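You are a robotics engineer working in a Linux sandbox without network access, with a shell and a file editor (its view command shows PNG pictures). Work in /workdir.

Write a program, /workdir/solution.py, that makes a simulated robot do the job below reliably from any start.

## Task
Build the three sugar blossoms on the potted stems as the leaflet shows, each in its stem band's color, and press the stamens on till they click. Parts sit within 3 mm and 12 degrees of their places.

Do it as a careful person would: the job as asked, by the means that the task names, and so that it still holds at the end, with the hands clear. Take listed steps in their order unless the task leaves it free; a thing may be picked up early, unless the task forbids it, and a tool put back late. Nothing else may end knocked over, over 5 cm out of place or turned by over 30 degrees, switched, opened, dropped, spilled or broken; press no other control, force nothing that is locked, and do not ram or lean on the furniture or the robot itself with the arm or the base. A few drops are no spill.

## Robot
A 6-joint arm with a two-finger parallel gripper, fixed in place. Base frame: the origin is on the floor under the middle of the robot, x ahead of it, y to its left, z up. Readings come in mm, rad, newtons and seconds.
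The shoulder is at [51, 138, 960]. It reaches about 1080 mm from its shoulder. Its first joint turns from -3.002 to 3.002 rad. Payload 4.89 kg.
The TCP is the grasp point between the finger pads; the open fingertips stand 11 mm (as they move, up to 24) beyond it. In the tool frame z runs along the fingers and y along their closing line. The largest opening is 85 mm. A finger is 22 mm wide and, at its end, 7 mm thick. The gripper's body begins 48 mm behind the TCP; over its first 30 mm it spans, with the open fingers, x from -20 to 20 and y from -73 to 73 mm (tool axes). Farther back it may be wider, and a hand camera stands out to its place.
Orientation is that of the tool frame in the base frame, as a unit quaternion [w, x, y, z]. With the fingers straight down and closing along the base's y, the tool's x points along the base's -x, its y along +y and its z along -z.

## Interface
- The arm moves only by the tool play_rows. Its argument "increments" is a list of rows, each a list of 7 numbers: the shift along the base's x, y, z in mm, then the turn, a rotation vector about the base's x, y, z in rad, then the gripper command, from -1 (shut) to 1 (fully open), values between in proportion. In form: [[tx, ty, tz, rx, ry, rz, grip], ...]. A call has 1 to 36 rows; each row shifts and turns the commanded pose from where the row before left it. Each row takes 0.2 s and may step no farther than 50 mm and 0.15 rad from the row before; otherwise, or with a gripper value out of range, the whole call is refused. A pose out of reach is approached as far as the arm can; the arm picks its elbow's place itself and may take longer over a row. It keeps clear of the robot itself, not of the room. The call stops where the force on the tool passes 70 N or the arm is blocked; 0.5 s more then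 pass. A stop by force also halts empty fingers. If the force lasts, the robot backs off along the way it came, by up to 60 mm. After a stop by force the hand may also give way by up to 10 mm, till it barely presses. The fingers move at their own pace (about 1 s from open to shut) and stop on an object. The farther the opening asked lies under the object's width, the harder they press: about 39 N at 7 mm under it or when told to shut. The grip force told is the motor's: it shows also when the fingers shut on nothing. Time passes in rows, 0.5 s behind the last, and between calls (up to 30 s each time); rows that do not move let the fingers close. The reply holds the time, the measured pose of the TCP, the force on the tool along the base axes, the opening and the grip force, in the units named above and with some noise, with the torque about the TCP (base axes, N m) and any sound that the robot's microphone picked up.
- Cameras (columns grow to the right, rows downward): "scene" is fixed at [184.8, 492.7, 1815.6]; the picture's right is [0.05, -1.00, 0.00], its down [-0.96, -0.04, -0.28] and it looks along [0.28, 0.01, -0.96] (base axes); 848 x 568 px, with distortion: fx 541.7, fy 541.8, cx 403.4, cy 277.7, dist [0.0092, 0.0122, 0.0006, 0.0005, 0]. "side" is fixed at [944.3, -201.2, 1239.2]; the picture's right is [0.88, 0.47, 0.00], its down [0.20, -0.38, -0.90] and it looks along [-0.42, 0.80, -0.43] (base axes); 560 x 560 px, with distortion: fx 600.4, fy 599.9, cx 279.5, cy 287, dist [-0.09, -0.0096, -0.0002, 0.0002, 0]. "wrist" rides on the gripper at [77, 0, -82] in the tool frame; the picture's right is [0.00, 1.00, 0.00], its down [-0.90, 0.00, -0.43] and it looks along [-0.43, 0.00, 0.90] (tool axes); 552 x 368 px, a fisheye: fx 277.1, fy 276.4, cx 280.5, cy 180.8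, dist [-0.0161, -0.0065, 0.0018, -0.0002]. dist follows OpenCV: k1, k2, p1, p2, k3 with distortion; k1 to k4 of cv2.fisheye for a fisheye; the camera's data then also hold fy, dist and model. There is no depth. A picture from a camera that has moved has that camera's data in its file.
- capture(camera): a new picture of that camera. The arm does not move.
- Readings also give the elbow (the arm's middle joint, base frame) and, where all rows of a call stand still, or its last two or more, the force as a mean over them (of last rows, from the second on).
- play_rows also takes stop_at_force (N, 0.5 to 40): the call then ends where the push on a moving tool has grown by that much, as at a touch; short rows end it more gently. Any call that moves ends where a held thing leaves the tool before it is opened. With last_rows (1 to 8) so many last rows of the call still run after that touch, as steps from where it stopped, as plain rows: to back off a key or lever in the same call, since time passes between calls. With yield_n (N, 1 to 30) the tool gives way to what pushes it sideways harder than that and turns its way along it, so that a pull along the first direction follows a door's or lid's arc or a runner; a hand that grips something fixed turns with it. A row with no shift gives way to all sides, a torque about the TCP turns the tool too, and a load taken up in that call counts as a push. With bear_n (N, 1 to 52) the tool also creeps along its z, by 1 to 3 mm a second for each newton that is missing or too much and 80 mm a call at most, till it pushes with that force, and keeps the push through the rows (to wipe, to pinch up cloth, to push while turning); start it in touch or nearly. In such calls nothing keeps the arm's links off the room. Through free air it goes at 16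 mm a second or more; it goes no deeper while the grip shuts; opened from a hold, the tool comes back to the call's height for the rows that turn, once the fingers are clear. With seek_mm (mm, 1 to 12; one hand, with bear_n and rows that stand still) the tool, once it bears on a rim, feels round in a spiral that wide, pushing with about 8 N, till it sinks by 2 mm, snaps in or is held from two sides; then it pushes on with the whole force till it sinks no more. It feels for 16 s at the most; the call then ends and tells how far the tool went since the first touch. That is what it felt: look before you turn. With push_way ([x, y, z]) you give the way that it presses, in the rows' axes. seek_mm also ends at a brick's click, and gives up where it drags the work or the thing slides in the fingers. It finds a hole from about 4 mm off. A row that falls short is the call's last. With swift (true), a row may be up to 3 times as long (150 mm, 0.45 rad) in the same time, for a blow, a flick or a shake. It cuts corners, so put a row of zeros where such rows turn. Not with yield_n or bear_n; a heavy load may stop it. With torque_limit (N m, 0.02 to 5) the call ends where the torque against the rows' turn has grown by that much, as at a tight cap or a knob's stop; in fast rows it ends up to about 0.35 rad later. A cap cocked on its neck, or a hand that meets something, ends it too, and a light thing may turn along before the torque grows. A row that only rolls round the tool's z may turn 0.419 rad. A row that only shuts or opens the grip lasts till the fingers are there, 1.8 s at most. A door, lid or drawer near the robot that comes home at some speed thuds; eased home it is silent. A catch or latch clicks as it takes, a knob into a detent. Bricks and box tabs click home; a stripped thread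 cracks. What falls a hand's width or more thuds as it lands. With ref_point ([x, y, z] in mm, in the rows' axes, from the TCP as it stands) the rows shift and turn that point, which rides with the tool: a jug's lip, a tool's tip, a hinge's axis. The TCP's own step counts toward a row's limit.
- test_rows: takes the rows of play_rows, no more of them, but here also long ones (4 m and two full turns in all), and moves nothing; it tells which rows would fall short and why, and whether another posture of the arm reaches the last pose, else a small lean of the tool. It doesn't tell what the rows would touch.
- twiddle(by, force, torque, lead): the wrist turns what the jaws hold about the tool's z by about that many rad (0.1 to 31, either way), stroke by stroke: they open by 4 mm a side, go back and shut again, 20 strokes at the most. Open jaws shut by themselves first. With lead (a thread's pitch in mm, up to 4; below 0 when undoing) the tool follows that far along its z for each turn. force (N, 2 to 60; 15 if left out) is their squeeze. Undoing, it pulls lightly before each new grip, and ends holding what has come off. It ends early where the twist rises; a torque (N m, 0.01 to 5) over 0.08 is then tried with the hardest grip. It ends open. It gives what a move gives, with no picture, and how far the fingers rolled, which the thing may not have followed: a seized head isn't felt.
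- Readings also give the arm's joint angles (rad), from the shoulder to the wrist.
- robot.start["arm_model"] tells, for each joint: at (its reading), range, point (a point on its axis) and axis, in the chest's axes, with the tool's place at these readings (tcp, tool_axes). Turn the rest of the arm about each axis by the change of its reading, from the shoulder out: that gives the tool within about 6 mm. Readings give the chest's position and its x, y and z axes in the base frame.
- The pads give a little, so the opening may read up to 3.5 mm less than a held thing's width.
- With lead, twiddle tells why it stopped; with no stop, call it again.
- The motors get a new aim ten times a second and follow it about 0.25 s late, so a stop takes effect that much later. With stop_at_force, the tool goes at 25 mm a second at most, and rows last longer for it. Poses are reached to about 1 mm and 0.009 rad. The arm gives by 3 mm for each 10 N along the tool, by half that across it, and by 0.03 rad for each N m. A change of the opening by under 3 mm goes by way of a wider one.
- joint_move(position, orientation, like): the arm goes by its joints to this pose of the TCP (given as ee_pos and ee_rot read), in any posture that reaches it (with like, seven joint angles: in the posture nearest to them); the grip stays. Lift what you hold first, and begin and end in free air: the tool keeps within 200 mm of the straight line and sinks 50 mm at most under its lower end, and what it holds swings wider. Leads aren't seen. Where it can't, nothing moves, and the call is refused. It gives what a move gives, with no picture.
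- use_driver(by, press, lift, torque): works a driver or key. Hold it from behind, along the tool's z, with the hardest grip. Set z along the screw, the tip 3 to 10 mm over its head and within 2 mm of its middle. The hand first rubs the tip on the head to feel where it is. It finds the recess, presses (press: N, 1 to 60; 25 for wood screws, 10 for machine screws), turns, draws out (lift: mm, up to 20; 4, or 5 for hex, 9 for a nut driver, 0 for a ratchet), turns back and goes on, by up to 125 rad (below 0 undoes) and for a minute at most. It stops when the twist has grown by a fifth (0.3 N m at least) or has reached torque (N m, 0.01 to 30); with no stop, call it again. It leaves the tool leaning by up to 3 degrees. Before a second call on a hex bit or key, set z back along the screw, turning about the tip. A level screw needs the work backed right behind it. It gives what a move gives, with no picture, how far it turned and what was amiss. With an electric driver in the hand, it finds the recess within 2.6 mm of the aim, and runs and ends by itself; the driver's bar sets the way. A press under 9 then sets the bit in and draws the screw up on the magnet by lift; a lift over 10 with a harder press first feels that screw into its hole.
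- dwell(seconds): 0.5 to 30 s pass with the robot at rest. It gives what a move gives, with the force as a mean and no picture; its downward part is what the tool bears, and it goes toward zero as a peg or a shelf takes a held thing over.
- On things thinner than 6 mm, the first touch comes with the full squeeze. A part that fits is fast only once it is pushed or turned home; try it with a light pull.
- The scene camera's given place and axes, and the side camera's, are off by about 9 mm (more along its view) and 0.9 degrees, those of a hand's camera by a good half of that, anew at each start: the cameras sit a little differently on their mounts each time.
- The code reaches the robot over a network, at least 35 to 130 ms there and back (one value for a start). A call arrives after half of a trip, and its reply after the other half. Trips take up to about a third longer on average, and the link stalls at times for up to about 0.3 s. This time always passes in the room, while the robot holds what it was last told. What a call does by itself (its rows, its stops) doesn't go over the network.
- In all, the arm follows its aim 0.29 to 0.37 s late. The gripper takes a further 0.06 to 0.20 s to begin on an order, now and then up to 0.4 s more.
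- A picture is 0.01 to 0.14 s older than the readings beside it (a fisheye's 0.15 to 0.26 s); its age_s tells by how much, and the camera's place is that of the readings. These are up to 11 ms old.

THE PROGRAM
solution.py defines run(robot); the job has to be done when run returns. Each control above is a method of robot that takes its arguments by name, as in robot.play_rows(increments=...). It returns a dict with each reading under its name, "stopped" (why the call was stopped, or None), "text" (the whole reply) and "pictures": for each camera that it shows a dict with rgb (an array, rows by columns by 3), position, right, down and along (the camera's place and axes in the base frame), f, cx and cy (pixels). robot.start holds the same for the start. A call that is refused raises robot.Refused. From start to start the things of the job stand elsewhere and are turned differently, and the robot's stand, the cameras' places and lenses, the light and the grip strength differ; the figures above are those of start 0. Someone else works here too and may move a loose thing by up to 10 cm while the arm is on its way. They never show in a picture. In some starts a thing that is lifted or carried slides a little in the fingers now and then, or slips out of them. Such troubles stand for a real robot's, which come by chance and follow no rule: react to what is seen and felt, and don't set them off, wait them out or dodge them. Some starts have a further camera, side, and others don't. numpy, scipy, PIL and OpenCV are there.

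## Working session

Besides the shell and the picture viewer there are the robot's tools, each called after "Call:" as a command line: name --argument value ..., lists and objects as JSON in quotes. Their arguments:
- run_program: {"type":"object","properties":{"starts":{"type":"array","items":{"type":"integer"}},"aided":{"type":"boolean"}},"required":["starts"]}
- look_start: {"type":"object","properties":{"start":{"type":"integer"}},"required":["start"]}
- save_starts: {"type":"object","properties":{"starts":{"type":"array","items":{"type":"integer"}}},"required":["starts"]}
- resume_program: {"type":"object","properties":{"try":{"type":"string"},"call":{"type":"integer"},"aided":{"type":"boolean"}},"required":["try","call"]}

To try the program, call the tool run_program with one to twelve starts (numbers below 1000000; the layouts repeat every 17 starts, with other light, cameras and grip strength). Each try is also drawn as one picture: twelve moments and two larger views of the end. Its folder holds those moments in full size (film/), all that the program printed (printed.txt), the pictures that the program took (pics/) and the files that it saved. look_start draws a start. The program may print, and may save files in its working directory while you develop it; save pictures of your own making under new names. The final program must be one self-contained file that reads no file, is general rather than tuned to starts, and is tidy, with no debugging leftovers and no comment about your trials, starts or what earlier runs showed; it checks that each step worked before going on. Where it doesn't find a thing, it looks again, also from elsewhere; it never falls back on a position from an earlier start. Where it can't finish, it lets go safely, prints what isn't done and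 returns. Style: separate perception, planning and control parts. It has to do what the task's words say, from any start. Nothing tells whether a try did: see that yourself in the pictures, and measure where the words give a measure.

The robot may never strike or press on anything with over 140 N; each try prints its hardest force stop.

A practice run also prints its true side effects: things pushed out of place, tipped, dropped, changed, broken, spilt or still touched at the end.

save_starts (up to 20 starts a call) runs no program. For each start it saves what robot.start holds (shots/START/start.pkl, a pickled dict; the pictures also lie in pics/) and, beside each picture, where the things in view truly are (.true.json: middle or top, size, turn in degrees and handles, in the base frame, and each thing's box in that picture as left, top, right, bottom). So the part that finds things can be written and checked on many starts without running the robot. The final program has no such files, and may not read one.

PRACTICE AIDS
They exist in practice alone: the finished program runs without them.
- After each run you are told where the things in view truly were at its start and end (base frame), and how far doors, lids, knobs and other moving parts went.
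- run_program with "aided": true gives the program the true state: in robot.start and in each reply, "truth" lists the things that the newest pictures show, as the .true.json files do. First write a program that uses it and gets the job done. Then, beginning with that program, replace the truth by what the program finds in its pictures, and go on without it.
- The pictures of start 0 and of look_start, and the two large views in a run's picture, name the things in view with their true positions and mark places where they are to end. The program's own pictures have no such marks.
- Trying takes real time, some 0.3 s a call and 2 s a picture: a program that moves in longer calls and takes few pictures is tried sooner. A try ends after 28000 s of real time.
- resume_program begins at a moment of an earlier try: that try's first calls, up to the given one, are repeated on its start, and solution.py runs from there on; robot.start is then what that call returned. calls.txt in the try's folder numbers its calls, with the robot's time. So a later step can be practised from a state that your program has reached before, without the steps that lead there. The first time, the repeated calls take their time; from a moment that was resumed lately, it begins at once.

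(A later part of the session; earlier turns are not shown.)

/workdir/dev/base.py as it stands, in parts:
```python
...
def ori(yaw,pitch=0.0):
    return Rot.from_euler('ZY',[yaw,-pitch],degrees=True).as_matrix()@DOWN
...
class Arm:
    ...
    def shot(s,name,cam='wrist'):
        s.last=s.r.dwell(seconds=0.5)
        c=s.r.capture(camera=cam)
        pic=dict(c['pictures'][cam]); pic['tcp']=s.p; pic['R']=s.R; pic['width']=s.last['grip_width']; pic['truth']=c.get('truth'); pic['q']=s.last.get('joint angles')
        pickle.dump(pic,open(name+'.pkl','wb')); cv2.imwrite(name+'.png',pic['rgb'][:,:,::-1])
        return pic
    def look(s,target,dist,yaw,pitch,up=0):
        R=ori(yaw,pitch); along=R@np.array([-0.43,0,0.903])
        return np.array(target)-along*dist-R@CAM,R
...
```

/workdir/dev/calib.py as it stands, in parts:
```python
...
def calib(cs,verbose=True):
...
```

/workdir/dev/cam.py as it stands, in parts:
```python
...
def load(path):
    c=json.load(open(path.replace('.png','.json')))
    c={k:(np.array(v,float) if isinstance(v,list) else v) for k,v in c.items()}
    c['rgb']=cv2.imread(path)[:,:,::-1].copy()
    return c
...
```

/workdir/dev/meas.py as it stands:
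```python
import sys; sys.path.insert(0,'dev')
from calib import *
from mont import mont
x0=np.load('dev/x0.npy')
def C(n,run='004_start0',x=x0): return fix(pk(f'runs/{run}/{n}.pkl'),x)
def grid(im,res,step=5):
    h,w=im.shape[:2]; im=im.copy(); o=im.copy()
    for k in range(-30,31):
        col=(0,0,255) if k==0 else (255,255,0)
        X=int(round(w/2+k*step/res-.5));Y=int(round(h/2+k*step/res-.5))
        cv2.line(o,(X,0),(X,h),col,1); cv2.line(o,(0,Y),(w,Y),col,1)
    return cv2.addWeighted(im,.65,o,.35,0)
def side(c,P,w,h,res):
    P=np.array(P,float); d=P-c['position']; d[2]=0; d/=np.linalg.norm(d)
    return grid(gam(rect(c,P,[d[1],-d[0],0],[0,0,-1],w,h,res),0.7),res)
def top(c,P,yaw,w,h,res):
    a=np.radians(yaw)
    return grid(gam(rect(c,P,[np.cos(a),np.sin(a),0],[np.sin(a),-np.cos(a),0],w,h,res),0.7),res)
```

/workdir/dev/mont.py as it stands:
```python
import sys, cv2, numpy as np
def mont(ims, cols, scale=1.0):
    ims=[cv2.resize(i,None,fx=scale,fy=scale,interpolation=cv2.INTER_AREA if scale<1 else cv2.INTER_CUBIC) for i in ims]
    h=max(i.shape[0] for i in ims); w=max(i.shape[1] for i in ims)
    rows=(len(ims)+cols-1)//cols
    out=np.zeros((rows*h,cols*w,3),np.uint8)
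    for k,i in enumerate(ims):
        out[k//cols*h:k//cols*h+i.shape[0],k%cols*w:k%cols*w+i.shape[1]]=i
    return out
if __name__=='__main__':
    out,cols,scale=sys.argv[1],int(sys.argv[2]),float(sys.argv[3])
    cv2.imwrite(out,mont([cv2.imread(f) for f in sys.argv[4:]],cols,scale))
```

```bash
cd /workdir; cat > dev/kin.py <<'E'
import numpy as np
from scipy.spatial.transform import Rotation as Rot
SH=np.array([60.,0,960]); L1,L2,OFF,D5,D6=425.,392.2,134.,100.,242.
def ik(p,R):
    W=np.array(p)-D6*R[:,2]-SH
    t1=np.arctan2(W[1],W[0])-np.arcsin(OFF/np.hypot(W[0],W[1]))
    e=np.array([np.cos(t1),np.sin(t1),0]); a=np.array([-e[1],e[0],0])
    u=np.cross(R[:,2],a); u/=np.linalg.norm(u)
    V=W-D5*u; r,h=V@e,V[2]; d=np.hypot(r,h)
    q4=np.arccos(np.clip((d*d-L1*L1-L2*L2)/(2*L1*L2),-1,1))
    q2=np.arctan2(r,h)-np.arctan2(L2*np.sin(q4),L1+L2*np.cos(q4))
    q5=q2+q4+np.arctan2(u[2],u@e)
    q6=np.arccos(R[:,2]@a)
    q7=np.arctan2(R[:,1]@u,-R[:,0]@u)
    return np.array([t1,q2,q4,q5,q6,q7]),d
E
python - <<'E'
import sys; sys.path.insert(0,'dev')
from kin import *
import pickle,matplotlib
np.set_printoptions(precision=2,suppress=True,linewidth=200)
L=pickle.load(open('runs/006_start0/log.pkl','rb'))
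B=np.array([-0.31,0.67,0.73])
for tag,cp,cR,p,R,q in L[:20]+L[28:40]+L[-30:]:
    qc=ik(cp-B,cR)[0]; qm=ik(p-B,R)[0]
    print(tag,'cmd',np.degrees(qc)*10,'meas',np.degrees(qm)*10,'d',np.degrees(qm-qc)*10)
print(np.degrees(np.delete(q,2))*10)
E
```

```text
Traceback (most recent call last):
  File "<stdin>", line 3, in <module>
ModuleNotFoundError: No module named 'matplotlib'
```

```bash
cd /workdir; python - <<'E'
import sys; sys.path.insert(0,'dev')
from kin import *
import pickle
np.set_printoptions(precision=2,suppress=True,linewidth=200)
L=pickle.load(open('runs/006_start0/log.pkl','rb'))
B=np.array([-0.31,0.67,0.73])
for tag,cp,cR,p,R,q in L[:28:2]+L[28:56:2]+L[-16:]:
    qc=ik(cp-B,cR)[0]; qm=ik(p-B,R)[0]
    print(tag,'meas',np.degrees(qm)*10,'d',np.degrees(qm-qc)*10)
print(np.degrees(np.delete(q,2))*10)
E
```

```text
tan meas [383.47 458.35 464.53 922.4  897.48 -66.81] d [-0.76  1.98 -2.31 -0.81 -2.52 -1.04]
tan meas [383.47 458.25 462.66 920.43 897.48 -66.81] d [-1.11  1.88 -4.18 -2.78 -2.52 -1.4 ]
tan meas [384.04 459.74 461.9  921.17 897.48 -66.24] d [-0.91  3.37 -4.94 -2.04 -2.52 -1.19]
tan meas [384.92 456.87 465.4  921.8  897.48 -65.36] d [-0.38  0.5  -1.44 -1.41 -2.52 -0.66]
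tan meas [384.97 456.75 465.63 921.9  897.48 -65.32] d [-0.69  0.37 -1.21 -1.31 -2.52 -0.97]
tan meas [385.83 456.99 464.91 921.43 897.48 -64.45] d [-0.18  0.61 -1.93 -1.79 -2.52 -0.46]
tan meas [385.83 456.99 464.91 921.43 897.48 -64.45] d [-0.53  0.61 -1.92 -1.78 -2.52 -0.82]
tan meas [385.83 456.99 464.91 921.43 897.48 -64.45] d [-0.53  0.61 -1.92 -1.78 -2.52 -0.82]
tan meas [384.92 456.88 465.54 921.95 897.48 -65.36] d [-1.09  0.5  -1.3  -1.27 -2.52 -1.37]
tan meas [384.92 456.88 465.54 921.95 897.48 -65.36] d [-0.73  0.5  -1.3  -1.27 -2.52 -1.02]
tan meas [384.47 458.14 463.29 920.96 897.48 -65.81] d [-0.83  1.77 -3.55 -2.25 -2.52 -1.11]
tan meas [383.97 456.87 465.4  921.8  897.48 -66.32] d [-0.98  0.5  -1.44 -1.42 -2.52 -1.26]
tan meas [383.97 456.87 465.4  921.8  897.48 -66.32] d [-0.62  0.5  -1.44 -1.42 -2.52 -0.91]
tan meas [383.68 458.29 462.88 920.7  897.48 -66.61] d [-0.56  1.92 -3.96 -2.52 -2.52 -0.84]
rad meas [382.81 456.85 465.44 921.81 897.48 -67.47] d [-1.28  0.01 -0.57 -1.04 -2.52 -1.56]
rad meas [383.12 459.27 460.99 919.78 897.48 -67.17] d [-1.03  1.49 -3.35 -2.34 -2.52 -1.31]
rad meas [383.74 460.83 458.36 918.72 897.48 -66.55] d [-0.47  2.1  -4.29 -2.67 -2.52 -0.75]
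rad meas [383.68 460.69 458.62 918.83 897.48 -66.6 ] d [-0.58  1.01 -2.36 -1.82 -2.52 -0.87]
rad meas [383.18 461.77 455.23 916.52 897.48 -67.1 ] d [-1.15  1.14 -4.05 -3.39 -2.52 -1.43]
rad meas [383.18 461.77 455.23 916.52 897.48 -67.1 ] d [-1.21  0.19 -2.36 -2.64 -2.52 -1.49]
rad meas [383.91 463.61 451.79 914.93 897.48 -66.37] d [-0.53  1.08 -4.09 -3.49 -2.52 -0.82]
rad meas [383.5  464.57 451.98 916.08 897.48 -66.78] d [-0.95  2.04 -3.9  -2.34 -2.52 -1.23]
rad meas [383.34 461.98 456.18 917.67 897.48 -66.95] d [-1.05  0.4  -1.41 -1.49 -2.52 -1.33]
rad meas [383.29 462.12 456.22 917.86 897.48 -66.99] d [-1.03  1.49 -3.06 -2.05 -2.52 -1.32]
rad meas [383.74 460.83 458.36 918.72 897.48 -66.55] d [-0.53  1.15 -2.61 -1.93 -2.52 -0.81]
rad meas [383.09 459.68 460.55 919.76 897.48 -67.2 ] d [-1.12  0.95 -2.1  -1.63 -2.52 -1.4 ]
rad meas [383.61 457.88 463.61 921.01 897.48 -66.67] d [-0.54  0.1  -0.73 -1.11 -2.52 -0.82]
rad meas [382.61 458.03 463.63 921.18 897.48 -67.67] d [-1.48  1.19 -2.37 -1.67 -2.52 -1.76]
rand meas [378.06 470.21 426.31 896.82 898.89 -72.22] d [ 0.11  0.49 -1.71 -0.91 -1.11 -0.17]
rand meas [385.27 477.85 399.43 877.59 898.9  -65.01] d [-0.23  1.45 -3.9  -2.14 -1.1  -0.52]
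rand meas [384.31 498.45 367.56 866.33 898.9  -65.97] d [-0.37  0.4  -1.65 -0.94 -1.1  -0.65]
rand meas [387.64 474.68 412.01 887.01 898.9  -62.64] d [-0.05  0.34 -1.21 -0.55 -1.1  -0.33]
rand meas [391.57 462.61 436.53 900.57 899.23 -58.71] d [ 0.17  0.72 -1.66  0.49 -0.77 -0.12]
rand meas [383.47 454.52 461.73 916.57 898.9  -66.81] d [ 0.13 -0.9   0.58 -0.   -1.1  -0.15]
rand meas [380.01 440.87 474.25 916.53 899.2  -70.27] d [-0.72 -1.22  2.6   2.8  -0.8  -1.  ]
rand meas [383.92 446.25 472.25 918.82 898.9  -66.36] d [-0.28  0.83 -1.93 -0.78 -1.1  -0.56]
rand meas [383.83 470.47 426.42 898.31 899.21 -66.45] d [-0.54 -1.85  2.02  1.58 -0.79 -0.82]
rand meas [389.7  449.52 465.02 915.96 899.23 -60.58] d [-0.7  -1.11  3.77  4.09 -0.77 -0.98]
rand meas [383.31 454.06 444.87 899.24 898.9  -66.97] d [-0.37 -0.4   1.66  1.56 -1.1  -0.66]
rand meas [384.55 438.77 470.33 910.52 899.21 -65.73] d [-0.57 -0.31  0.1   1.21 -0.79 -0.85]
rand meas [391.01 460.48 438.14 898.95 898.9  -59.27] d [-0.41 -1.32  1.58  0.59 -1.1  -0.69]
rand meas [389.8  450.44 471.74 922.5  898.9  -60.49] d [ 0.13 -1.81  2.47  0.98 -1.1  -0.15]
rand meas [393.49 449.1  471.18 920.61 898.9  -56.79] d [-0.1   0.02 -0.07  0.29 -1.1  -0.38]
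rand meas [383.51 455.07 449.94 905.33 898.9  -66.77] d [-1.15  0.91 -0.05  1.17 -1.1  -1.44]
[383.88 456.07 445.76 902.98 898.97 -67.04]
```

```bash
cd /workdir; python - <<'E'
import sys; sys.path.insert(0,'dev')
from kin import *
import pickle
np.set_printoptions(precision=2,suppress=True,linewidth=200)
L=pickle.load(open('runs/006_start0/log.pkl','rb'))
B=np.array([-0.31,0.67,0.73])
t=np.array([-600,540,0.])/807; r=np.array([540,600,0.])/807; F=np.array([t,r,[0,0,1]])
for tag,cp,cR,p,R,q in L[:84]:
    qc=ik(cp,cR)[0]
    print(tag,F@(cp-[600,600,1000]),F@(p-B-[600,600,1000]),(qc*1000).round(1)[:4],(np.delete(q,2)*1000).round().astype(int))
E
```

```text
tan [ 0.25  0.   -0.  ] [-0.59  0.71 -1.63] [ 671.5  797.4  811.4 1608.8] [ 670  801  806 1607 1566 -117]
tan [ 0.5  0.  -0. ] [-0.59  0.71 -1.63] [ 671.8  797.4  811.4 1608.8] [ 670  801  806 1607 1566 -117]
tan [ 0.75  0.   -0.  ] [-0.59  0.71 -0.23] [ 672.1  797.4  811.4 1608.8] [ 670  801  805 1606 1566 -117]
tan [ 1.  0. -0.] [-0.59  0.71 -0.33] [ 672.4  797.4  811.4 1608.8] [ 670  801  805 1606 1566 -117]
tan [ 1.25  0.   -0.  ] [ 0.08  1.45 -1.53] [ 672.8  797.4  811.4 1608.8] [ 672  803  803 1606 1567 -117]
tan [ 1.5  0.  -0. ] [ 0.69  0.63 -0.53] [ 673.1  797.4  811.4 1608.8] [ 672  801  805 1606 1566 -115]
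tan [ 1.75  0.   -0.  ] [ 1.57 -0.03 -0.43] [ 673.4  797.4  811.4 1608.8] [ 672  798  808 1607 1566 -115]
tan [ 2.  0. -0.] [ 1.65 -0.1  -0.43] [ 673.7  797.4  811.4 1608.8] [ 672  798  808 1607 1566 -115]
tan [ 2.25  0.   -0.  ] [ 1.65 -0.1  -0.43] [ 674.   797.4  811.4 1608.8] [ 672  798  810 1607 1566 -115]
tan [ 2.5  0.  -0. ] [ 1.65 -0.1  -0.53] [ 674.3  797.4  811.4 1608.8] [ 672  798  810 1607 1566 -115]
tan [ 2.75  0.   -0.  ] [ 2.85  0.04 -0.23] [ 674.6  797.4  811.4 1608.8] [ 674  798  808 1607 1567 -113]
tan [ 3.  0. -0.] [ 2.85  0.04 -0.23] [ 674.9  797.4  811.4 1608.8] [ 674  798  808 1607 1566 -113]
tan [ 3.25  0.   -0.  ] [ 2.85  0.04 -0.23] [ 675.2  797.4  811.4 1608.8] [ 674  798  808 1607 1566 -113]
tan [ 3.5  0.  -0. ] [ 2.85  0.04 -0.23] [ 675.5  797.4  811.4 1608.8] [ 674  798  808 1607 1566 -113]
tan [ 3.25  0.   -0.  ] [ 2.85  0.04 -0.23] [ 675.2  797.4  811.4 1608.8] [ 674  798  808 1607 1566 -113]
tan [ 3.  0. -0.] [ 2.85  0.04 -0.23] [ 674.9  797.4  811.4 1608.8] [ 674  798  808 1607 1566 -113]
tan [ 2.75  0.   -0.  ] [ 1.57 -0.03 -0.53] [ 674.6  797.4  811.4 1608.8] [ 672  798  810 1607 1566 -115]
tan [ 2.5  0.  -0. ] [ 1.57 -0.03 -0.53] [ 674.3  797.4  811.4 1608.8] [ 672  798  810 1607 1566 -115]
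tan [ 2.25  0.   -0.  ] [ 1.57 -0.03 -0.53] [ 674.   797.4  811.4 1608.8] [ 672  798  810 1607 1566 -115]
tan [ 2.  0. -0.] [ 1.57 -0.03 -0.53] [ 673.7  797.4  811.4 1608.8] [ 672  798  810 1607 1566 -115]
tan [ 1.75  0.   -0.  ] [ 0.83  0.64 -0.53] [ 673.4  797.4  811.4 1608.8] [ 672  801  805 1606 1566 -115]
tan [ 1.5  0.  -0. ] [ 0.83  0.64 -0.53] [ 673.1  797.4  811.4 1608.8] [ 672  801  805 1606 1566 -115]
tan [ 1.25  0.   -0.  ] [ 0.23 -0.03 -0.43] [ 672.8  797.4  811.4 1608.8] [ 670  798  810 1607 1566 -117]
tan [ 1.  0. -0.] [ 0.23 -0.03 -0.43] [ 672.4  797.4  811.4 1608.8] [ 670  798  810 1607 1566 -117]
tan [ 0.75  0.   -0.  ] [ 0.23 -0.03 -0.43] [ 672.1  797.4  811.4 1608.8] [ 670  798  810 1607 1566 -117]
tan [ 0.5  0.  -0. ] [ 0.23 -0.03 -0.43] [ 671.8  797.4  811.4 1608.8] [ 670  798  810 1607 1566 -117]
tan [ 0.25  0.   -0.  ] [-0.31  0.72 -0.43] [ 671.5  797.4  811.4 1608.8] [ 670  801  805 1606 1566 -117]
tan [-0.  0. -0.] [-1.4  -0.05 -0.43] [ 671.2  797.4  811.4 1608.8] [ 668  798  810 1607 1566 -119]
rad [-0.    0.25 -0.  ] [-1.4  -0.05 -0.43] [ 671.3  798.2  809.9 1608.2] [ 668  798  810 1607 1566 -119]
rad [-0.   0.5 -0. ] [-1.11  1.17 -0.43] [ 671.3  799.   808.5 1607.5] [ 670  803  801 1604 1566 -119]
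rad [-0.    0.75 -0.  ] [-1.18  1.24 -0.33] [ 671.4  799.9  807.  1606.9] [ 670  803  801 1604 1566 -119]
rad [-0.  1. -0.] [-1.18  1.24 -0.33] [ 671.4  800.7  805.5 1606.2] [ 670  803  801 1604 1566 -119]
rad [-0.    1.25 -0.  ] [-0.45  2.06 -0.43] [ 671.5  801.5  804.1 1605.6] [ 670  805  796 1602 1567 -117]
rad [-0.   1.5 -0. ] [-0.52  1.98 -0.43] [ 671.5  802.3  802.6 1604.9] [ 670  805  798 1602 1566 -117]
rad [-0.    1.75 -0.  ] [-0.52  1.98 -0.43] [ 671.6  803.2  801.1 1604.3] [ 670  805  798 1602 1566 -117]
rad [-0.  2. -0.] [-0.52  1.98 -0.43] [ 671.6  804.   799.6 1603.6] [ 670  805  798 1602 1566 -117]
rad [-0.    2.25 -0.  ] [-1.33  2.58  0.57] [ 671.7  804.8  798.2 1603. ] [ 670  808  791 1597 1566 -117]
rad [-0.   2.5 -0. ] [-1.33  2.58  0.57] [ 671.7  805.7  796.7 1602.3] [ 670  808  791 1597 1566 -117]
rad [-0.    2.75 -0.  ] [-1.33  2.58  0.57] [ 671.8  806.5  795.2 1601.7] [ 670  808  791 1597 1566 -117]
rad [-0.  3. -0.] [-0.46  3.55  0.47] [ 671.8  807.3  793.7 1601. ] [ 670  810  785 1595 1567 -117]
rad [-0.    3.25 -0.  ] [-0.46  3.55  0.67] [ 671.9  808.2  792.2 1600.4] [ 670  810  785 1595 1566 -117]
rad [-0.   3.5 -0. ] [-1.27  4.14  0.17] [ 671.9  809.   790.7 1599.7] [ 670  812  782 1593 1566 -117]
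rad [-0.    3.25 -0.  ] [-1.12  4.01 -0.63] [ 671.9  808.2  792.2 1600.4] [ 670  812  784 1597 1566 -117]
rad [-0.  3. -0.] [-1.18  3.93 -0.73] [ 671.8  807.3  793.7 1601. ] [ 670  812  785 1597 1566 -117]
rad [-0.    2.75 -0.  ] [-1.12  2.66 -0.33] [ 671.8  806.5  795.2 1601.7] [ 670  808  792 1600 1566 -117]
rad [-0.   2.5 -0. ] [-1.19  2.73 -0.53] [ 671.7  805.7  796.7 1602.3] [ 670  808  792 1600 1566 -117]
rad [-0.    2.25 -0.  ] [-1.19  2.73 -0.53] [ 671.7  804.8  798.2 1603. ] [ 670  808  792 1600 1566 -117]
rad [-0.  2. -0.] [-1.12  2.8  -0.53] [ 671.6  804.   799.6 1603.6] [ 670  808  792 1600 1566 -117]
rad [-0.    1.75 -0.  ] [-0.45  2.06 -0.43] [ 671.6  803.2  801.1 1604.3] [ 670  805  798 1602 1566 -117]
rad [-0.   1.5 -0. ] [-1.19  1.38 -0.43] [ 671.5  802.3  802.6 1604.9] [ 670  803  801 1604 1566 -119]
rad [-0.    1.25 -0.  ] [-1.27  1.45 -0.53] [ 671.5  801.5  804.1 1605.6] [ 670  803  801 1604 1566 -119]
rad [-0.  1. -0.] [-1.27  1.45 -0.53] [ 671.4  800.7  805.5 1606.2] [ 670  803  801 1604 1566 -119]
rad [-0.    0.75 -0.  ] [-0.37  0.5  -0.43] [ 671.4  799.9  807.  1606.9] [ 670  799  805 1606 1566 -117]
rad [-0.   0.5 -0. ] [-0.37  0.5  -0.53] [ 671.3  799.   808.5 1607.5] [ 670  801  805 1606 1566 -117]
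rad [-0.    0.25 -0.  ] [-1.79  0.57 -0.63] [ 671.3  798.2  809.9 1608.2] [ 668  801  805 1606 1566 -119]
rad [-0.  0. -0.] [-1.11 -0.17 -0.33] [ 671.2  797.4  811.4 1608.8] [ 670  798  810 1607 1567 -119]
z [-0.    0.    0.25] [-1.11 -0.17 -0.43] [ 671.2  797.4  810.8 1608.2] [ 670  798  810 1607 1566 -119]
z [-0.   0.   0.5] [-1.11 -0.17 -0.33] [ 671.2  797.3  810.2 1607.6] [ 670  798  810 1607 1566 -119]
z [-0.    0.    0.75] [-1.11 -0.17 -0.33] [ 671.2  797.3  809.7 1606.9] [ 670  798  810 1607 1566 -119]
z [-0.  0.  1.] [-1.17 -0.39  0.77] [ 671.2  797.3  809.1 1606.3] [ 670  798  806 1604 1566 -119]
z [-0.    0.    1.25] [-1.1  -0.31  0.77] [ 671.2  797.2  808.5 1605.7] [ 670  798  806 1606 1566 -119]
z [-0.   0.   1.5] [-1.1  -0.31  0.77] [ 671.2  797.2  807.9 1605.1] [ 670  798  806 1606 1566 -119]
z [-0.    0.    1.75] [-0.97 -0.16  1.67] [ 671.2  797.2  807.3 1604.5] [ 670  798  805 1602 1566 -119]
z [-0.  0.  2.] [-0.97 -0.16  1.67] [ 671.2  797.2  806.7 1603.9] [ 670  798  805 1602 1566 -119]
z [-0.    0.    2.25] [-0.97 -0.16  1.67] [ 671.2  797.1  806.1 1603.2] [ 670  798  805 1602 1566 -119]
z [-0.   0.   2.5] [-0.97 -0.16  1.67] [ 671.2  797.1  805.5 1602.6] [ 670  798  805 1602 1566 -119]
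z [-0.    0.    2.75] [-0.97 -0.16  1.67] [ 671.2  797.1  804.9 1602. ] [ 670  798  805 1602 1566 -119]
z [-0.  0.  3.] [-0.97 -0.16  1.67] [ 671.2  797.   804.3 1601.4] [ 670  798  805 1602 1566 -119]
z [-0.    0.    3.25] [-0.96 -0.31  2.67] [ 671.2  797.   803.8 1600.8] [ 670  798  803 1600 1566 -119]
z [-0.   0.   3.5] [-0.96 -0.31  2.67] [ 671.2  797.   803.2 1600.2] [ 670  798  803 1600 1566 -119]
z [-0.    0.    3.25] [-0.96 -0.31  2.67] [ 671.2  797.   803.8 1600.8] [ 670  798  803 1600 1566 -119]
z [-0.  0.  3.] [-0.96 -0.31  2.67] [ 671.2  797.   804.3 1601.4] [ 670  798  803 1600 1566 -119]
z [-0.    0.    2.75] [-0.96 -0.31  2.67] [ 671.2  797.1  804.9 1602. ] [ 670  798  803 1600 1566 -119]
z [-0.   0.   2.5] [-1.04 -0.24  1.57] [ 671.2  797.1  805.5 1602.6] [ 670  798  805 1602 1566 -119]
z [-0.    0.    2.25] [-1.04 -0.24  1.67] [ 671.2  797.1  806.1 1603.2] [ 670  798  805 1602 1566 -119]
z [-0.  0.  2.] [-1.04 -0.24  1.67] [ 671.2  797.2  806.7 1603.9] [ 670  798  805 1602 1566 -119]
z [-0.    0.    1.75] [-1.04 -0.24  1.67] [ 671.2  797.2  807.3 1604.5] [ 670  798  805 1602 1566 -119]
z [-0.   0.   1.5] [-1.12 -0.03  0.57] [ 671.2  797.2  807.9 1605.1] [ 670  798  808 1606 1566 -119]
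z [-0.    0.    1.25] [-1.12 -0.03  0.57] [ 671.2  797.2  808.5 1605.7] [ 670  798  808 1606 1566 -119]
z [-0.  0.  1.] [-1.12 -0.03  0.57] [ 671.2  797.3  809.1 1606.3] [ 670  798  808 1606 1566 -119]
z [-0.    0.    0.75] [-1.12 -0.03  0.57] [ 671.2  797.3  809.7 1606.9] [ 670  798  808 1606 1566 -119]
z [-0.   0.   0.5] [-0.97 -0.16 -0.23] [ 671.2  797.3  810.2 1607.6] [ 670  798  810 1607 1566 -119]
z [-0.    0.    0.25] [-0.89 -0.23 -0.23] [ 671.2  797.4  810.8 1608.2] [ 670  798  810 1607 1566 -119]
z [-0.  0. -0.] [-0.89 -0.23 -0.23] [ 671.2  797.4  811.4 1608.8] [ 670  798  810 1607 1566 -119]
```

```bash
cd /workdir; python - <<'E'
import sys; sys.path.insert(0,'dev')
from kin import *
import pickle
np.set_printoptions(precision=2,suppress=True,linewidth=200)
L=pickle.load(open('runs/006_start0/log.pkl','rb'))
for tag,cp,cR,p,R,q in L[:20]+L[28:40]+L[84:100:2]+L[112:128:2]+L[-24:]:
    print(tag,cp,p,p-cp,(Rot.from_matrix(R@cR.T).as_rotvec()*1000).round(1))
E
```

```text
tan [ 599.81  600.17 1000.  ] [600.6 600.8 999.1] [ 0.79  0.63 -0.9 ] [2.9 3.4 0.5]
tan [ 599.63  600.33 1000.  ] [600.6 600.8 999.1] [ 0.97  0.47 -0.9 ] [2.9 3.4 0.5]
tan [ 599.44  600.5  1000.  ] [ 600.6  600.8 1000.5] [1.16 0.3  0.5 ] [2.9 3.4 0.5]
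tan [ 599.26  600.67 1000.  ] [ 600.6  600.8 1000.4] [1.34 0.13 0.4 ] [2.9 3.4 0.5]
tan [ 599.07  600.84 1000.  ] [600.6 601.8 999.2] [ 1.53  0.96 -0.8 ] [2.9 3.4 0.5]
tan [ 598.88  601.   1000.  ] [ 599.6  601.6 1000.2] [0.72 0.6  0.2 ] [2.9 3.4 0.5]
tan [ 598.7   601.17 1000.  ] [ 598.5  601.7 1000.3] [-0.2   0.53  0.3 ] [2.9 3.4 0.5]
tan [ 598.51  601.34 1000.  ] [ 598.4  601.7 1000.3] [-0.11  0.36  0.3 ] [2.9 3.4 0.5]
tan [ 598.33  601.51 1000.  ] [ 598.4  601.7 1000.3] [0.07 0.19 0.3 ] [2.9 3.4 0.5]
tan [ 598.14  601.67 1000.  ] [ 598.4  601.7 1000.2] [0.26 0.03 0.2 ] [2.9 3.4 0.5]
tan [ 597.96  601.84 1000.  ] [ 597.6  602.6 1000.5] [-0.36  0.76  0.5 ] [2.9 3.4 0.5]
tan [ 597.77  602.01 1000.  ] [ 597.6  602.6 1000.5] [-0.17  0.59  0.5 ] [2.9 3.4 0.5]
tan [ 597.58  602.17 1000.  ] [ 597.6  602.6 1000.5] [0.02 0.43 0.5 ] [2.9 3.4 0.5]
tan [ 597.4   602.34 1000.  ] [ 597.6  602.6 1000.5] [0.2  0.26 0.5 ] [2.9 3.4 0.5]
tan [ 597.58  602.17 1000.  ] [ 597.6  602.6 1000.5] [0.02 0.43 0.5 ] [2.9 3.4 0.5]
tan [ 597.77  602.01 1000.  ] [ 597.6  602.6 1000.5] [-0.17  0.59  0.5 ] [2.9 3.4 0.5]
tan [ 597.96  601.84 1000.  ] [ 598.5  601.7 1000.2] [ 0.54 -0.14  0.2 ] [2.9 3.4 0.5]
tan [ 598.14  601.67 1000.  ] [ 598.5  601.7 1000.2] [0.36 0.03 0.2 ] [2.9 3.4 0.5]
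tan [ 598.33  601.51 1000.  ] [ 598.5  601.7 1000.2] [0.17 0.19 0.2 ] [2.9 3.4 0.5]
tan [ 598.51  601.34 1000.  ] [ 598.5  601.7 1000.2] [-0.01  0.36  0.2 ] [2.9 3.4 0.5]
rad [ 600.17  600.19 1000.  ] [ 600.7  599.7 1000.3] [ 0.53 -0.49  0.3 ] [2.9 3.4 0.5]
rad [ 600.33  600.37 1000.  ] [ 601.3  600.8 1000.3] [0.97 0.43 0.3 ] [2.9 3.4 0.5]
rad [ 600.5   600.56 1000.  ] [ 601.4  600.8 1000.4] [0.9  0.24 0.4 ] [2.9 3.4 0.5]
rad [ 600.67  600.74 1000.  ] [ 601.4  600.8 1000.4] [0.73 0.06 0.4 ] [2.9 3.4 0.5]
rad [ 600.84  600.93 1000.  ] [ 601.4  601.9 1000.3] [0.56 0.97 0.3 ] [2.9 3.4 0.5]
rad [ 601.    601.12 1000.  ] [ 601.4  601.8 1000.3] [0.4  0.68 0.3 ] [2.9 3.4 0.5]
rad [ 601.17  601.3  1000.  ] [ 601.4  601.8 1000.3] [0.23 0.5  0.3 ] [2.9 3.4 0.5]
rad [ 601.34  601.49 1000.  ] [ 601.4  601.8 1000.3] [0.06 0.31 0.3 ] [2.9 3.4 0.5]
rad [ 601.51  601.67 1000.  ] [ 602.4  601.7 1001.3] [0.89 0.03 1.3 ] [2.9 3.4 0.5]
rad [ 601.67  601.86 1000.  ] [ 602.4  601.7 1001.3] [ 0.73 -0.16  1.3 ] [2.9 3.4 0.5]
rad [ 601.84  602.04 1000.  ] [ 602.4  601.7 1001.3] [ 0.56 -0.34  1.3 ] [2.9 3.4 0.5]
rad [ 602.01  602.23 1000.  ] [ 602.4  603.  1001.2] [0.39 0.77 1.2 ] [2.9 3.4 0.5]
w2 [ 599.81  600.17 1000.  ] [600.2 600.  999.4] [ 0.39 -0.17 -0.6 ] [2.2 2.6 0.5]
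w2 [ 599.44  600.5  1000.  ] [599.  600.9 999.4] [-0.44  0.4  -0.6 ] [0.9 1.1 0.5]
w2 [ 599.07  600.84 1000.  ] [ 599.   600.9 1000.2] [-0.07  0.06  0.2 ] [-0.5 -0.5  0.5]
w2 [ 598.7   601.17 1000.  ] [ 598.1  601.9 1000.4] [-0.6   0.73  0.4 ] [-1.9 -2.   0.5]
w2 [ 598.33  601.51 1000.  ] [ 598.1  601.9 1000.4] [-0.23  0.39  0.4 ] [-3.3 -3.5  0.5]
w2 [ 597.96  601.84 1000.  ] [ 598.   602.7 1000.2] [0.04 0.86 0.2 ] [-4.7 -5.1  0.5]
w2 [ 597.58  602.17 1000.  ] [ 598.   602.5 1000.2] [0.42 0.33 0.2 ] [-0.2  0.1  0.5]
w2 [ 597.58  602.17 1000.  ] [ 598.1  602.5 1000.2] [0.52 0.33 0.2 ] [-0.2  0.1  0.5]
w1 [599.83 599.81 999.9 ] [ 599.9  599.8 1000.2] [ 0.07 -0.01  0.3 ] [2.6 0.1 3.1]
w1 [599.5  599.44 999.69] [600.  598.9 999.3] [ 0.5  -0.54 -0.39] [ 4.2 -1.3  3.1]
w1 [599.16 599.07 999.48] [ 599.   598.9 1000.2] [-0.16 -0.17  0.72] [ 5.7 -2.7  3.1]
w1 [598.83 598.7  999.28] [ 599.   598.8 1000.3] [0.17 0.1  1.02] [-0.9 -5.3  2.4]
w1 [598.49 598.33 999.07] [598.3 597.8 999.6] [-0.19 -0.53  0.53] [-0.6  1.5  0.5]
w1 [598.16 597.96 998.86] [598.3 597.7 999.5] [ 0.14 -0.26  0.64] [0.2 2.  0.5]
w1 [597.83 597.58 998.66] [597.2 596.8 999.4] [-0.63 -0.78  0.74] [1.7 0.6 0.5]
w1 [597.83 597.58 998.66] [597.2 596.8 999.4] [-0.63 -0.78  0.74] [1.7 0.6 0.5]
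rand [592.03 602.77 994.13] [590.9 602.7 994.3] [-1.13 -0.07  0.17] [1.8 0.8 0.5]
rand [602.62 597.95 998.  ] [602.8 598.  998.2] [0.18 0.05 0.2 ] [1.8 0.8 0.5]
rand [607.25 599.13 994.14] [607.7 599.7 994. ] [ 0.45  0.57 -0.14] [1.8 0.8 0.5]
rand [599.55 596.64 997.22] [599.3 597.6 997.1] [-0.25  0.96 -0.12] [ 2.6 -1.1  0.5]
rand [593.63 596.4  997.1 ] [594.6 596.6 997.4] [0.97 0.2  0.3 ] [ 2.6 -1.1  0.5]
rand [ 598.78  598.77 1000.1 ] [ 599.1  598.8 1000.4] [0.32 0.03 0.3 ] [ 2.6 -1.1  0.5]
rand [ 595.22  598.36 1004.77] [ 596.3  598.5 1004.3] [ 1.08  0.14 -0.47] [1.8 0.8 0.5]
rand [ 605.62  591.3  1012.43] [ 605.1  591.6 1012.7] [-0.52  0.3   0.27] [ 2.6 -1.1  0.5]
rand [ 612.01  598.6  1010.28] [ 611.9  599.3 1010.9] [-0.11  0.7   0.62] [1.8 0.8 0.5]
rand [ 606.52  607.76 1018.96] [ 607.1  608.4 1019.9] [0.58 0.64 0.94] [1.8 0.8 0.5]
rand [ 615.38  613.33 1015.42] [ 615.7  613.5 1016.1] [0.32 0.17 0.68] [1.8 0.8 0.5]
rand [ 603.51  609.3  1014.73] [ 603.5  609.8 1015.2] [-0.01  0.5   0.47] [1.8 0.8 0.5]
rand [ 594.73  608.88 1012.89] [ 595.1  609.9 1013.4] [0.37 1.02 0.51] [ 2.6 -1.1  0.5]
rand [ 600.49  599.11 1005.05] [ 599.8  599.4 1005.8] [-0.69  0.29  0.75] [1.8 0.8 0.5]
rand [ 597.72  592.36 1013.97] [ 598.2  591.9 1013.9] [ 0.48 -0.46 -0.07] [ 2.6 -1.1  0.5]
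rand [ 595.43  596.63 1008.23] [ 595.9  597.1 1008.6] [0.47 0.47 0.37] [1.8 0.8 0.5]
rand [ 606.3   605.56 1009.56] [ 606.4  605.1 1010.7] [ 0.1  -0.46  1.14] [ 2.6 -1.1  0.5]
rand [ 591.19  604.2  1010.79] [ 591.7  603.8 1009.8] [ 0.51 -0.4  -0.99] [ 2.6 -1.1  0.5]
rand [ 599.86  599.24 1018.49] [ 599.9  599.2 1017.9] [ 0.04 -0.04 -0.59] [1.8 0.8 0.5]
rand [ 591.98  595.5  1018.55] [ 592.7  595.5 1019.1] [0.72 0.   0.55] [ 2.6 -1.1  0.5]
rand [ 594.68  608.86 1014.12] [ 594.4  608.5 1014.7] [-0.28 -0.36  0.58] [1.8 0.8 0.5]
rand [ 592.48  603.94 1003.34] [ 591.4  603.9 1003.9] [-1.08 -0.04  0.56] [1.8 0.8 0.5]
rand [ 587.07  606.54 1005.82] [ 587.   606.9 1005.9] [-0.07  0.36  0.08] [1.8 0.8 0.5]
rand [ 598.71  600.05 1014.21] [ 600.1  599.7 1013.2] [ 1.39 -0.35 -1.01] [1.8 0.8 0.5]
```

```bash
cd /workdir; cat dev/base.py dev/kin.py > solution.py; cat >> solution.py <<'E'

def run(robot):
    a=Arm(robot); a.show=lambda:None
    T=robot.start['truth']
    if isinstance(T,dict): T=T.get('scene',sum(T.values(),[]))
    def nearest(name):
        return np.array(min((t for t in T if t['name']==name),key=lambda t:np.hypot(*t['centre'][:2]))['centre'],float)
    def pull(p,R):
        p=np.array(p,float)
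        while ik(p,R)[1]>790: p[:2]*=0.99
        return p
    def go(p,R=None):
        a.go(p,R,meas=False)
        if np.linalg.norm(a.p-a.cp)>5: print('off',a.p,a.cp); a.cp,a.cR=a.p,a.R
    go([a.cp[0],a.cp[1],1010],ori(45))
    for n,name in [('leaf','leaf pair'),('calyx','calyx'),('stamen','stamen'),('large','large petal ring'),('small','small petal ring')]:
        P=nearest(name); P[2]=786
        first=True
        for k,(yaw,pitch,d) in enumerate([(45,-25,142),(45,8,138),(20,30,135),(-25,5,138),(85,25,135),(120,0,138)]):
            p,R=a.look(P,d,yaw,pitch)
            if ik(p+[0,0,12],R)[1]>805: print('skip',n,k); continue
            if first: go(pull([p[0],p[1],1010],ori(45)),ori(45)); first=False
            go(p+[0,0,12],R); go(p,R); a.shot(n+str(k))
            go(p+[0,0,12],R)
        go(pull([a.cp[0],a.cp[1],1010],ori(45)),ori(45))
    t=[t for t in T if t['name']=='potted stems'][0]; y=np.radians(t['yaw']); X=np.array([np.cos(y),np.sin(y),0]); Y=np.array([-np.sin(y),np.cos(y),0])
    O=np.array([*t['centre'][:2],0])-5*Y
    S=[O+76*X+[0,0,915],O+20*Y+[0,0,930],O-76*X+[0,0,905]]
    for j,P in enumerate(S):
        for k,(yaw,pitch) in enumerate([(45,0),(45,25),(-10,25),(100,25)]):
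            d=125
            while a.look(P,d,yaw,pitch)[0][2]<985: d+=3
            p,R=a.look(P,d,yaw,pitch)
            if ik(p,R)[1]>805: print('skip',j,k); continue
            go(p,R); a.shot('stem%d%d'%(j,k))
    go([500,500,1030],ori(45))
E
```

```text
(no output)
```

Call:
run_program --starts '[4]' --aided true

```text
start 4: the program ran to its end; ended at 240 s after 198 calls; force stops 0; side effects: none; picture: runs/009_start4/film.png
truly, at the start (base frame, mm): potted stems middle [471.0, 596.0, 851.0], turned -10.0 degrees; leaf pair middle [543.0, 435.0, 778.0], turned -34.0 degrees; calyx middle [479.0, 378.0, 781.0], turned -34.0 degrees; large petal ring middle [279.0, 776.0, 782.0], turned -48.0 degrees; small petal ring middle [276.0, 652.0, 782.0], turned -48.0 degrees; leaf pair middle [618.0, 385.0, 778.0], turned -34.0 degrees; calyx middle [516.0, 353.0, 781.0], turned -34.0 degrees; large petal ring middle [339.0, 710.0, 782.0], turned -48.0 degrees; small petal ring middle [155.0, 785.0, 782.0], turned -48.0 degrees; leaf pair middle [693.0, 335.0, 778.0], turned -34.0 degrees; calyx middle [553.0, 328.0, 781.0], turned -34.0 degrees; large petal ring middle [218.0, 843.0, 782.0], turned -48.0 degrees; small petal ring middle [215.0, 718.0, 782.0], turned -48.0 degrees; stamen middle [590.0, 302.0, 784.0], turned 146.0 degrees; stamen middle [628.0, 278.0, 784.0], turned 146.0 degrees; stamen middle [665.0, 253.0, 784.0], turned 146.0 degrees
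truly, at the end (base frame, mm): potted stems middle [471.0, 596.0, 851.0], turned -10.0 degrees; leaf pair middle [543.0, 435.0, 778.0], turned -34.0 degrees; calyx middle [479.0, 378.0, 781.0], turned -34.0 degrees; large petal ring middle [279.0, 776.0, 782.0], turned -48.0 degrees; small petal ring middle [276.0, 652.0, 782.0], turned -48.0 degrees; leaf pair middle [618.0, 385.0, 778.0], turned -34.0 degrees; calyx middle [516.0, 353.0, 781.0], turned -34.0 degrees; large petal ring middle [339.0, 710.0, 782.0], turned -48.0 degrees; small petal ring middle [155.0, 785.0, 782.0], turned -48.0 degrees; leaf pair middle [693.0, 335.0, 778.0], turned -34.0 degrees; calyx middle [553.0, 328.0, 781.0], turned -34.0 degrees; large petal ring middle [218.0, 843.0, 782.0], turned -48.0 degrees; small petal ring middle [215.0, 718.0, 782.0], turned -48.0 degrees; stamen middle [590.0, 302.0, 784.0], turned 146.0 degrees; stamen middle [628.0, 278.0, 784.0], turned 146.0 degrees; stamen middle [665.0, 253.0, 784.0], turned 146.0 degrees
off [270.  663.3 839.1] [267.17       667.29400863 840.614     ]
```

```bash
cd /workdir; cat > /tmp/l.py <<'E'
import sys,glob; sys.path.insert(0,'dev')
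from meas import *
x=calib([pk(f) for f in sorted(glob.glob('runs/009_start4/*.pkl')) if 'stem' in f or 'leaf' in f or 'large' in f],False); np.save('dev/x4.npy',x); print(x)
ims=[]
def T(n,P,yaw,w):
    ims.append(top(C(n,'009_start4',x),P,yaw,w,w,w/560))
T('leaf0',[543,435,780],-34,84)
T('calyx0',[516,353,787],-34,42)
T('stamen0',[590,302,793],-34,28)
T('large0',[279,776,789],-48,70)
T('small0',[276,652,789],-48,56)
T('small0',[215,718,789],-48,56)
cv2.imwrite('/tmp/a.png',mont(ims,3))
E
python /tmp/l.py;  R=runs/009_start4; python dev/mont.py /tmp/b.png 3 1 $R/leaf2.png $R/calyx4.png $R/stamen2.png $R/large2.png $R/small4.png $R/stem01.png $R/stem10.png $R/stem12.png $R/stem23.png
```

```text
[-1.981 -1.751 -1.124 -0.011 -0.01   0.016]
```

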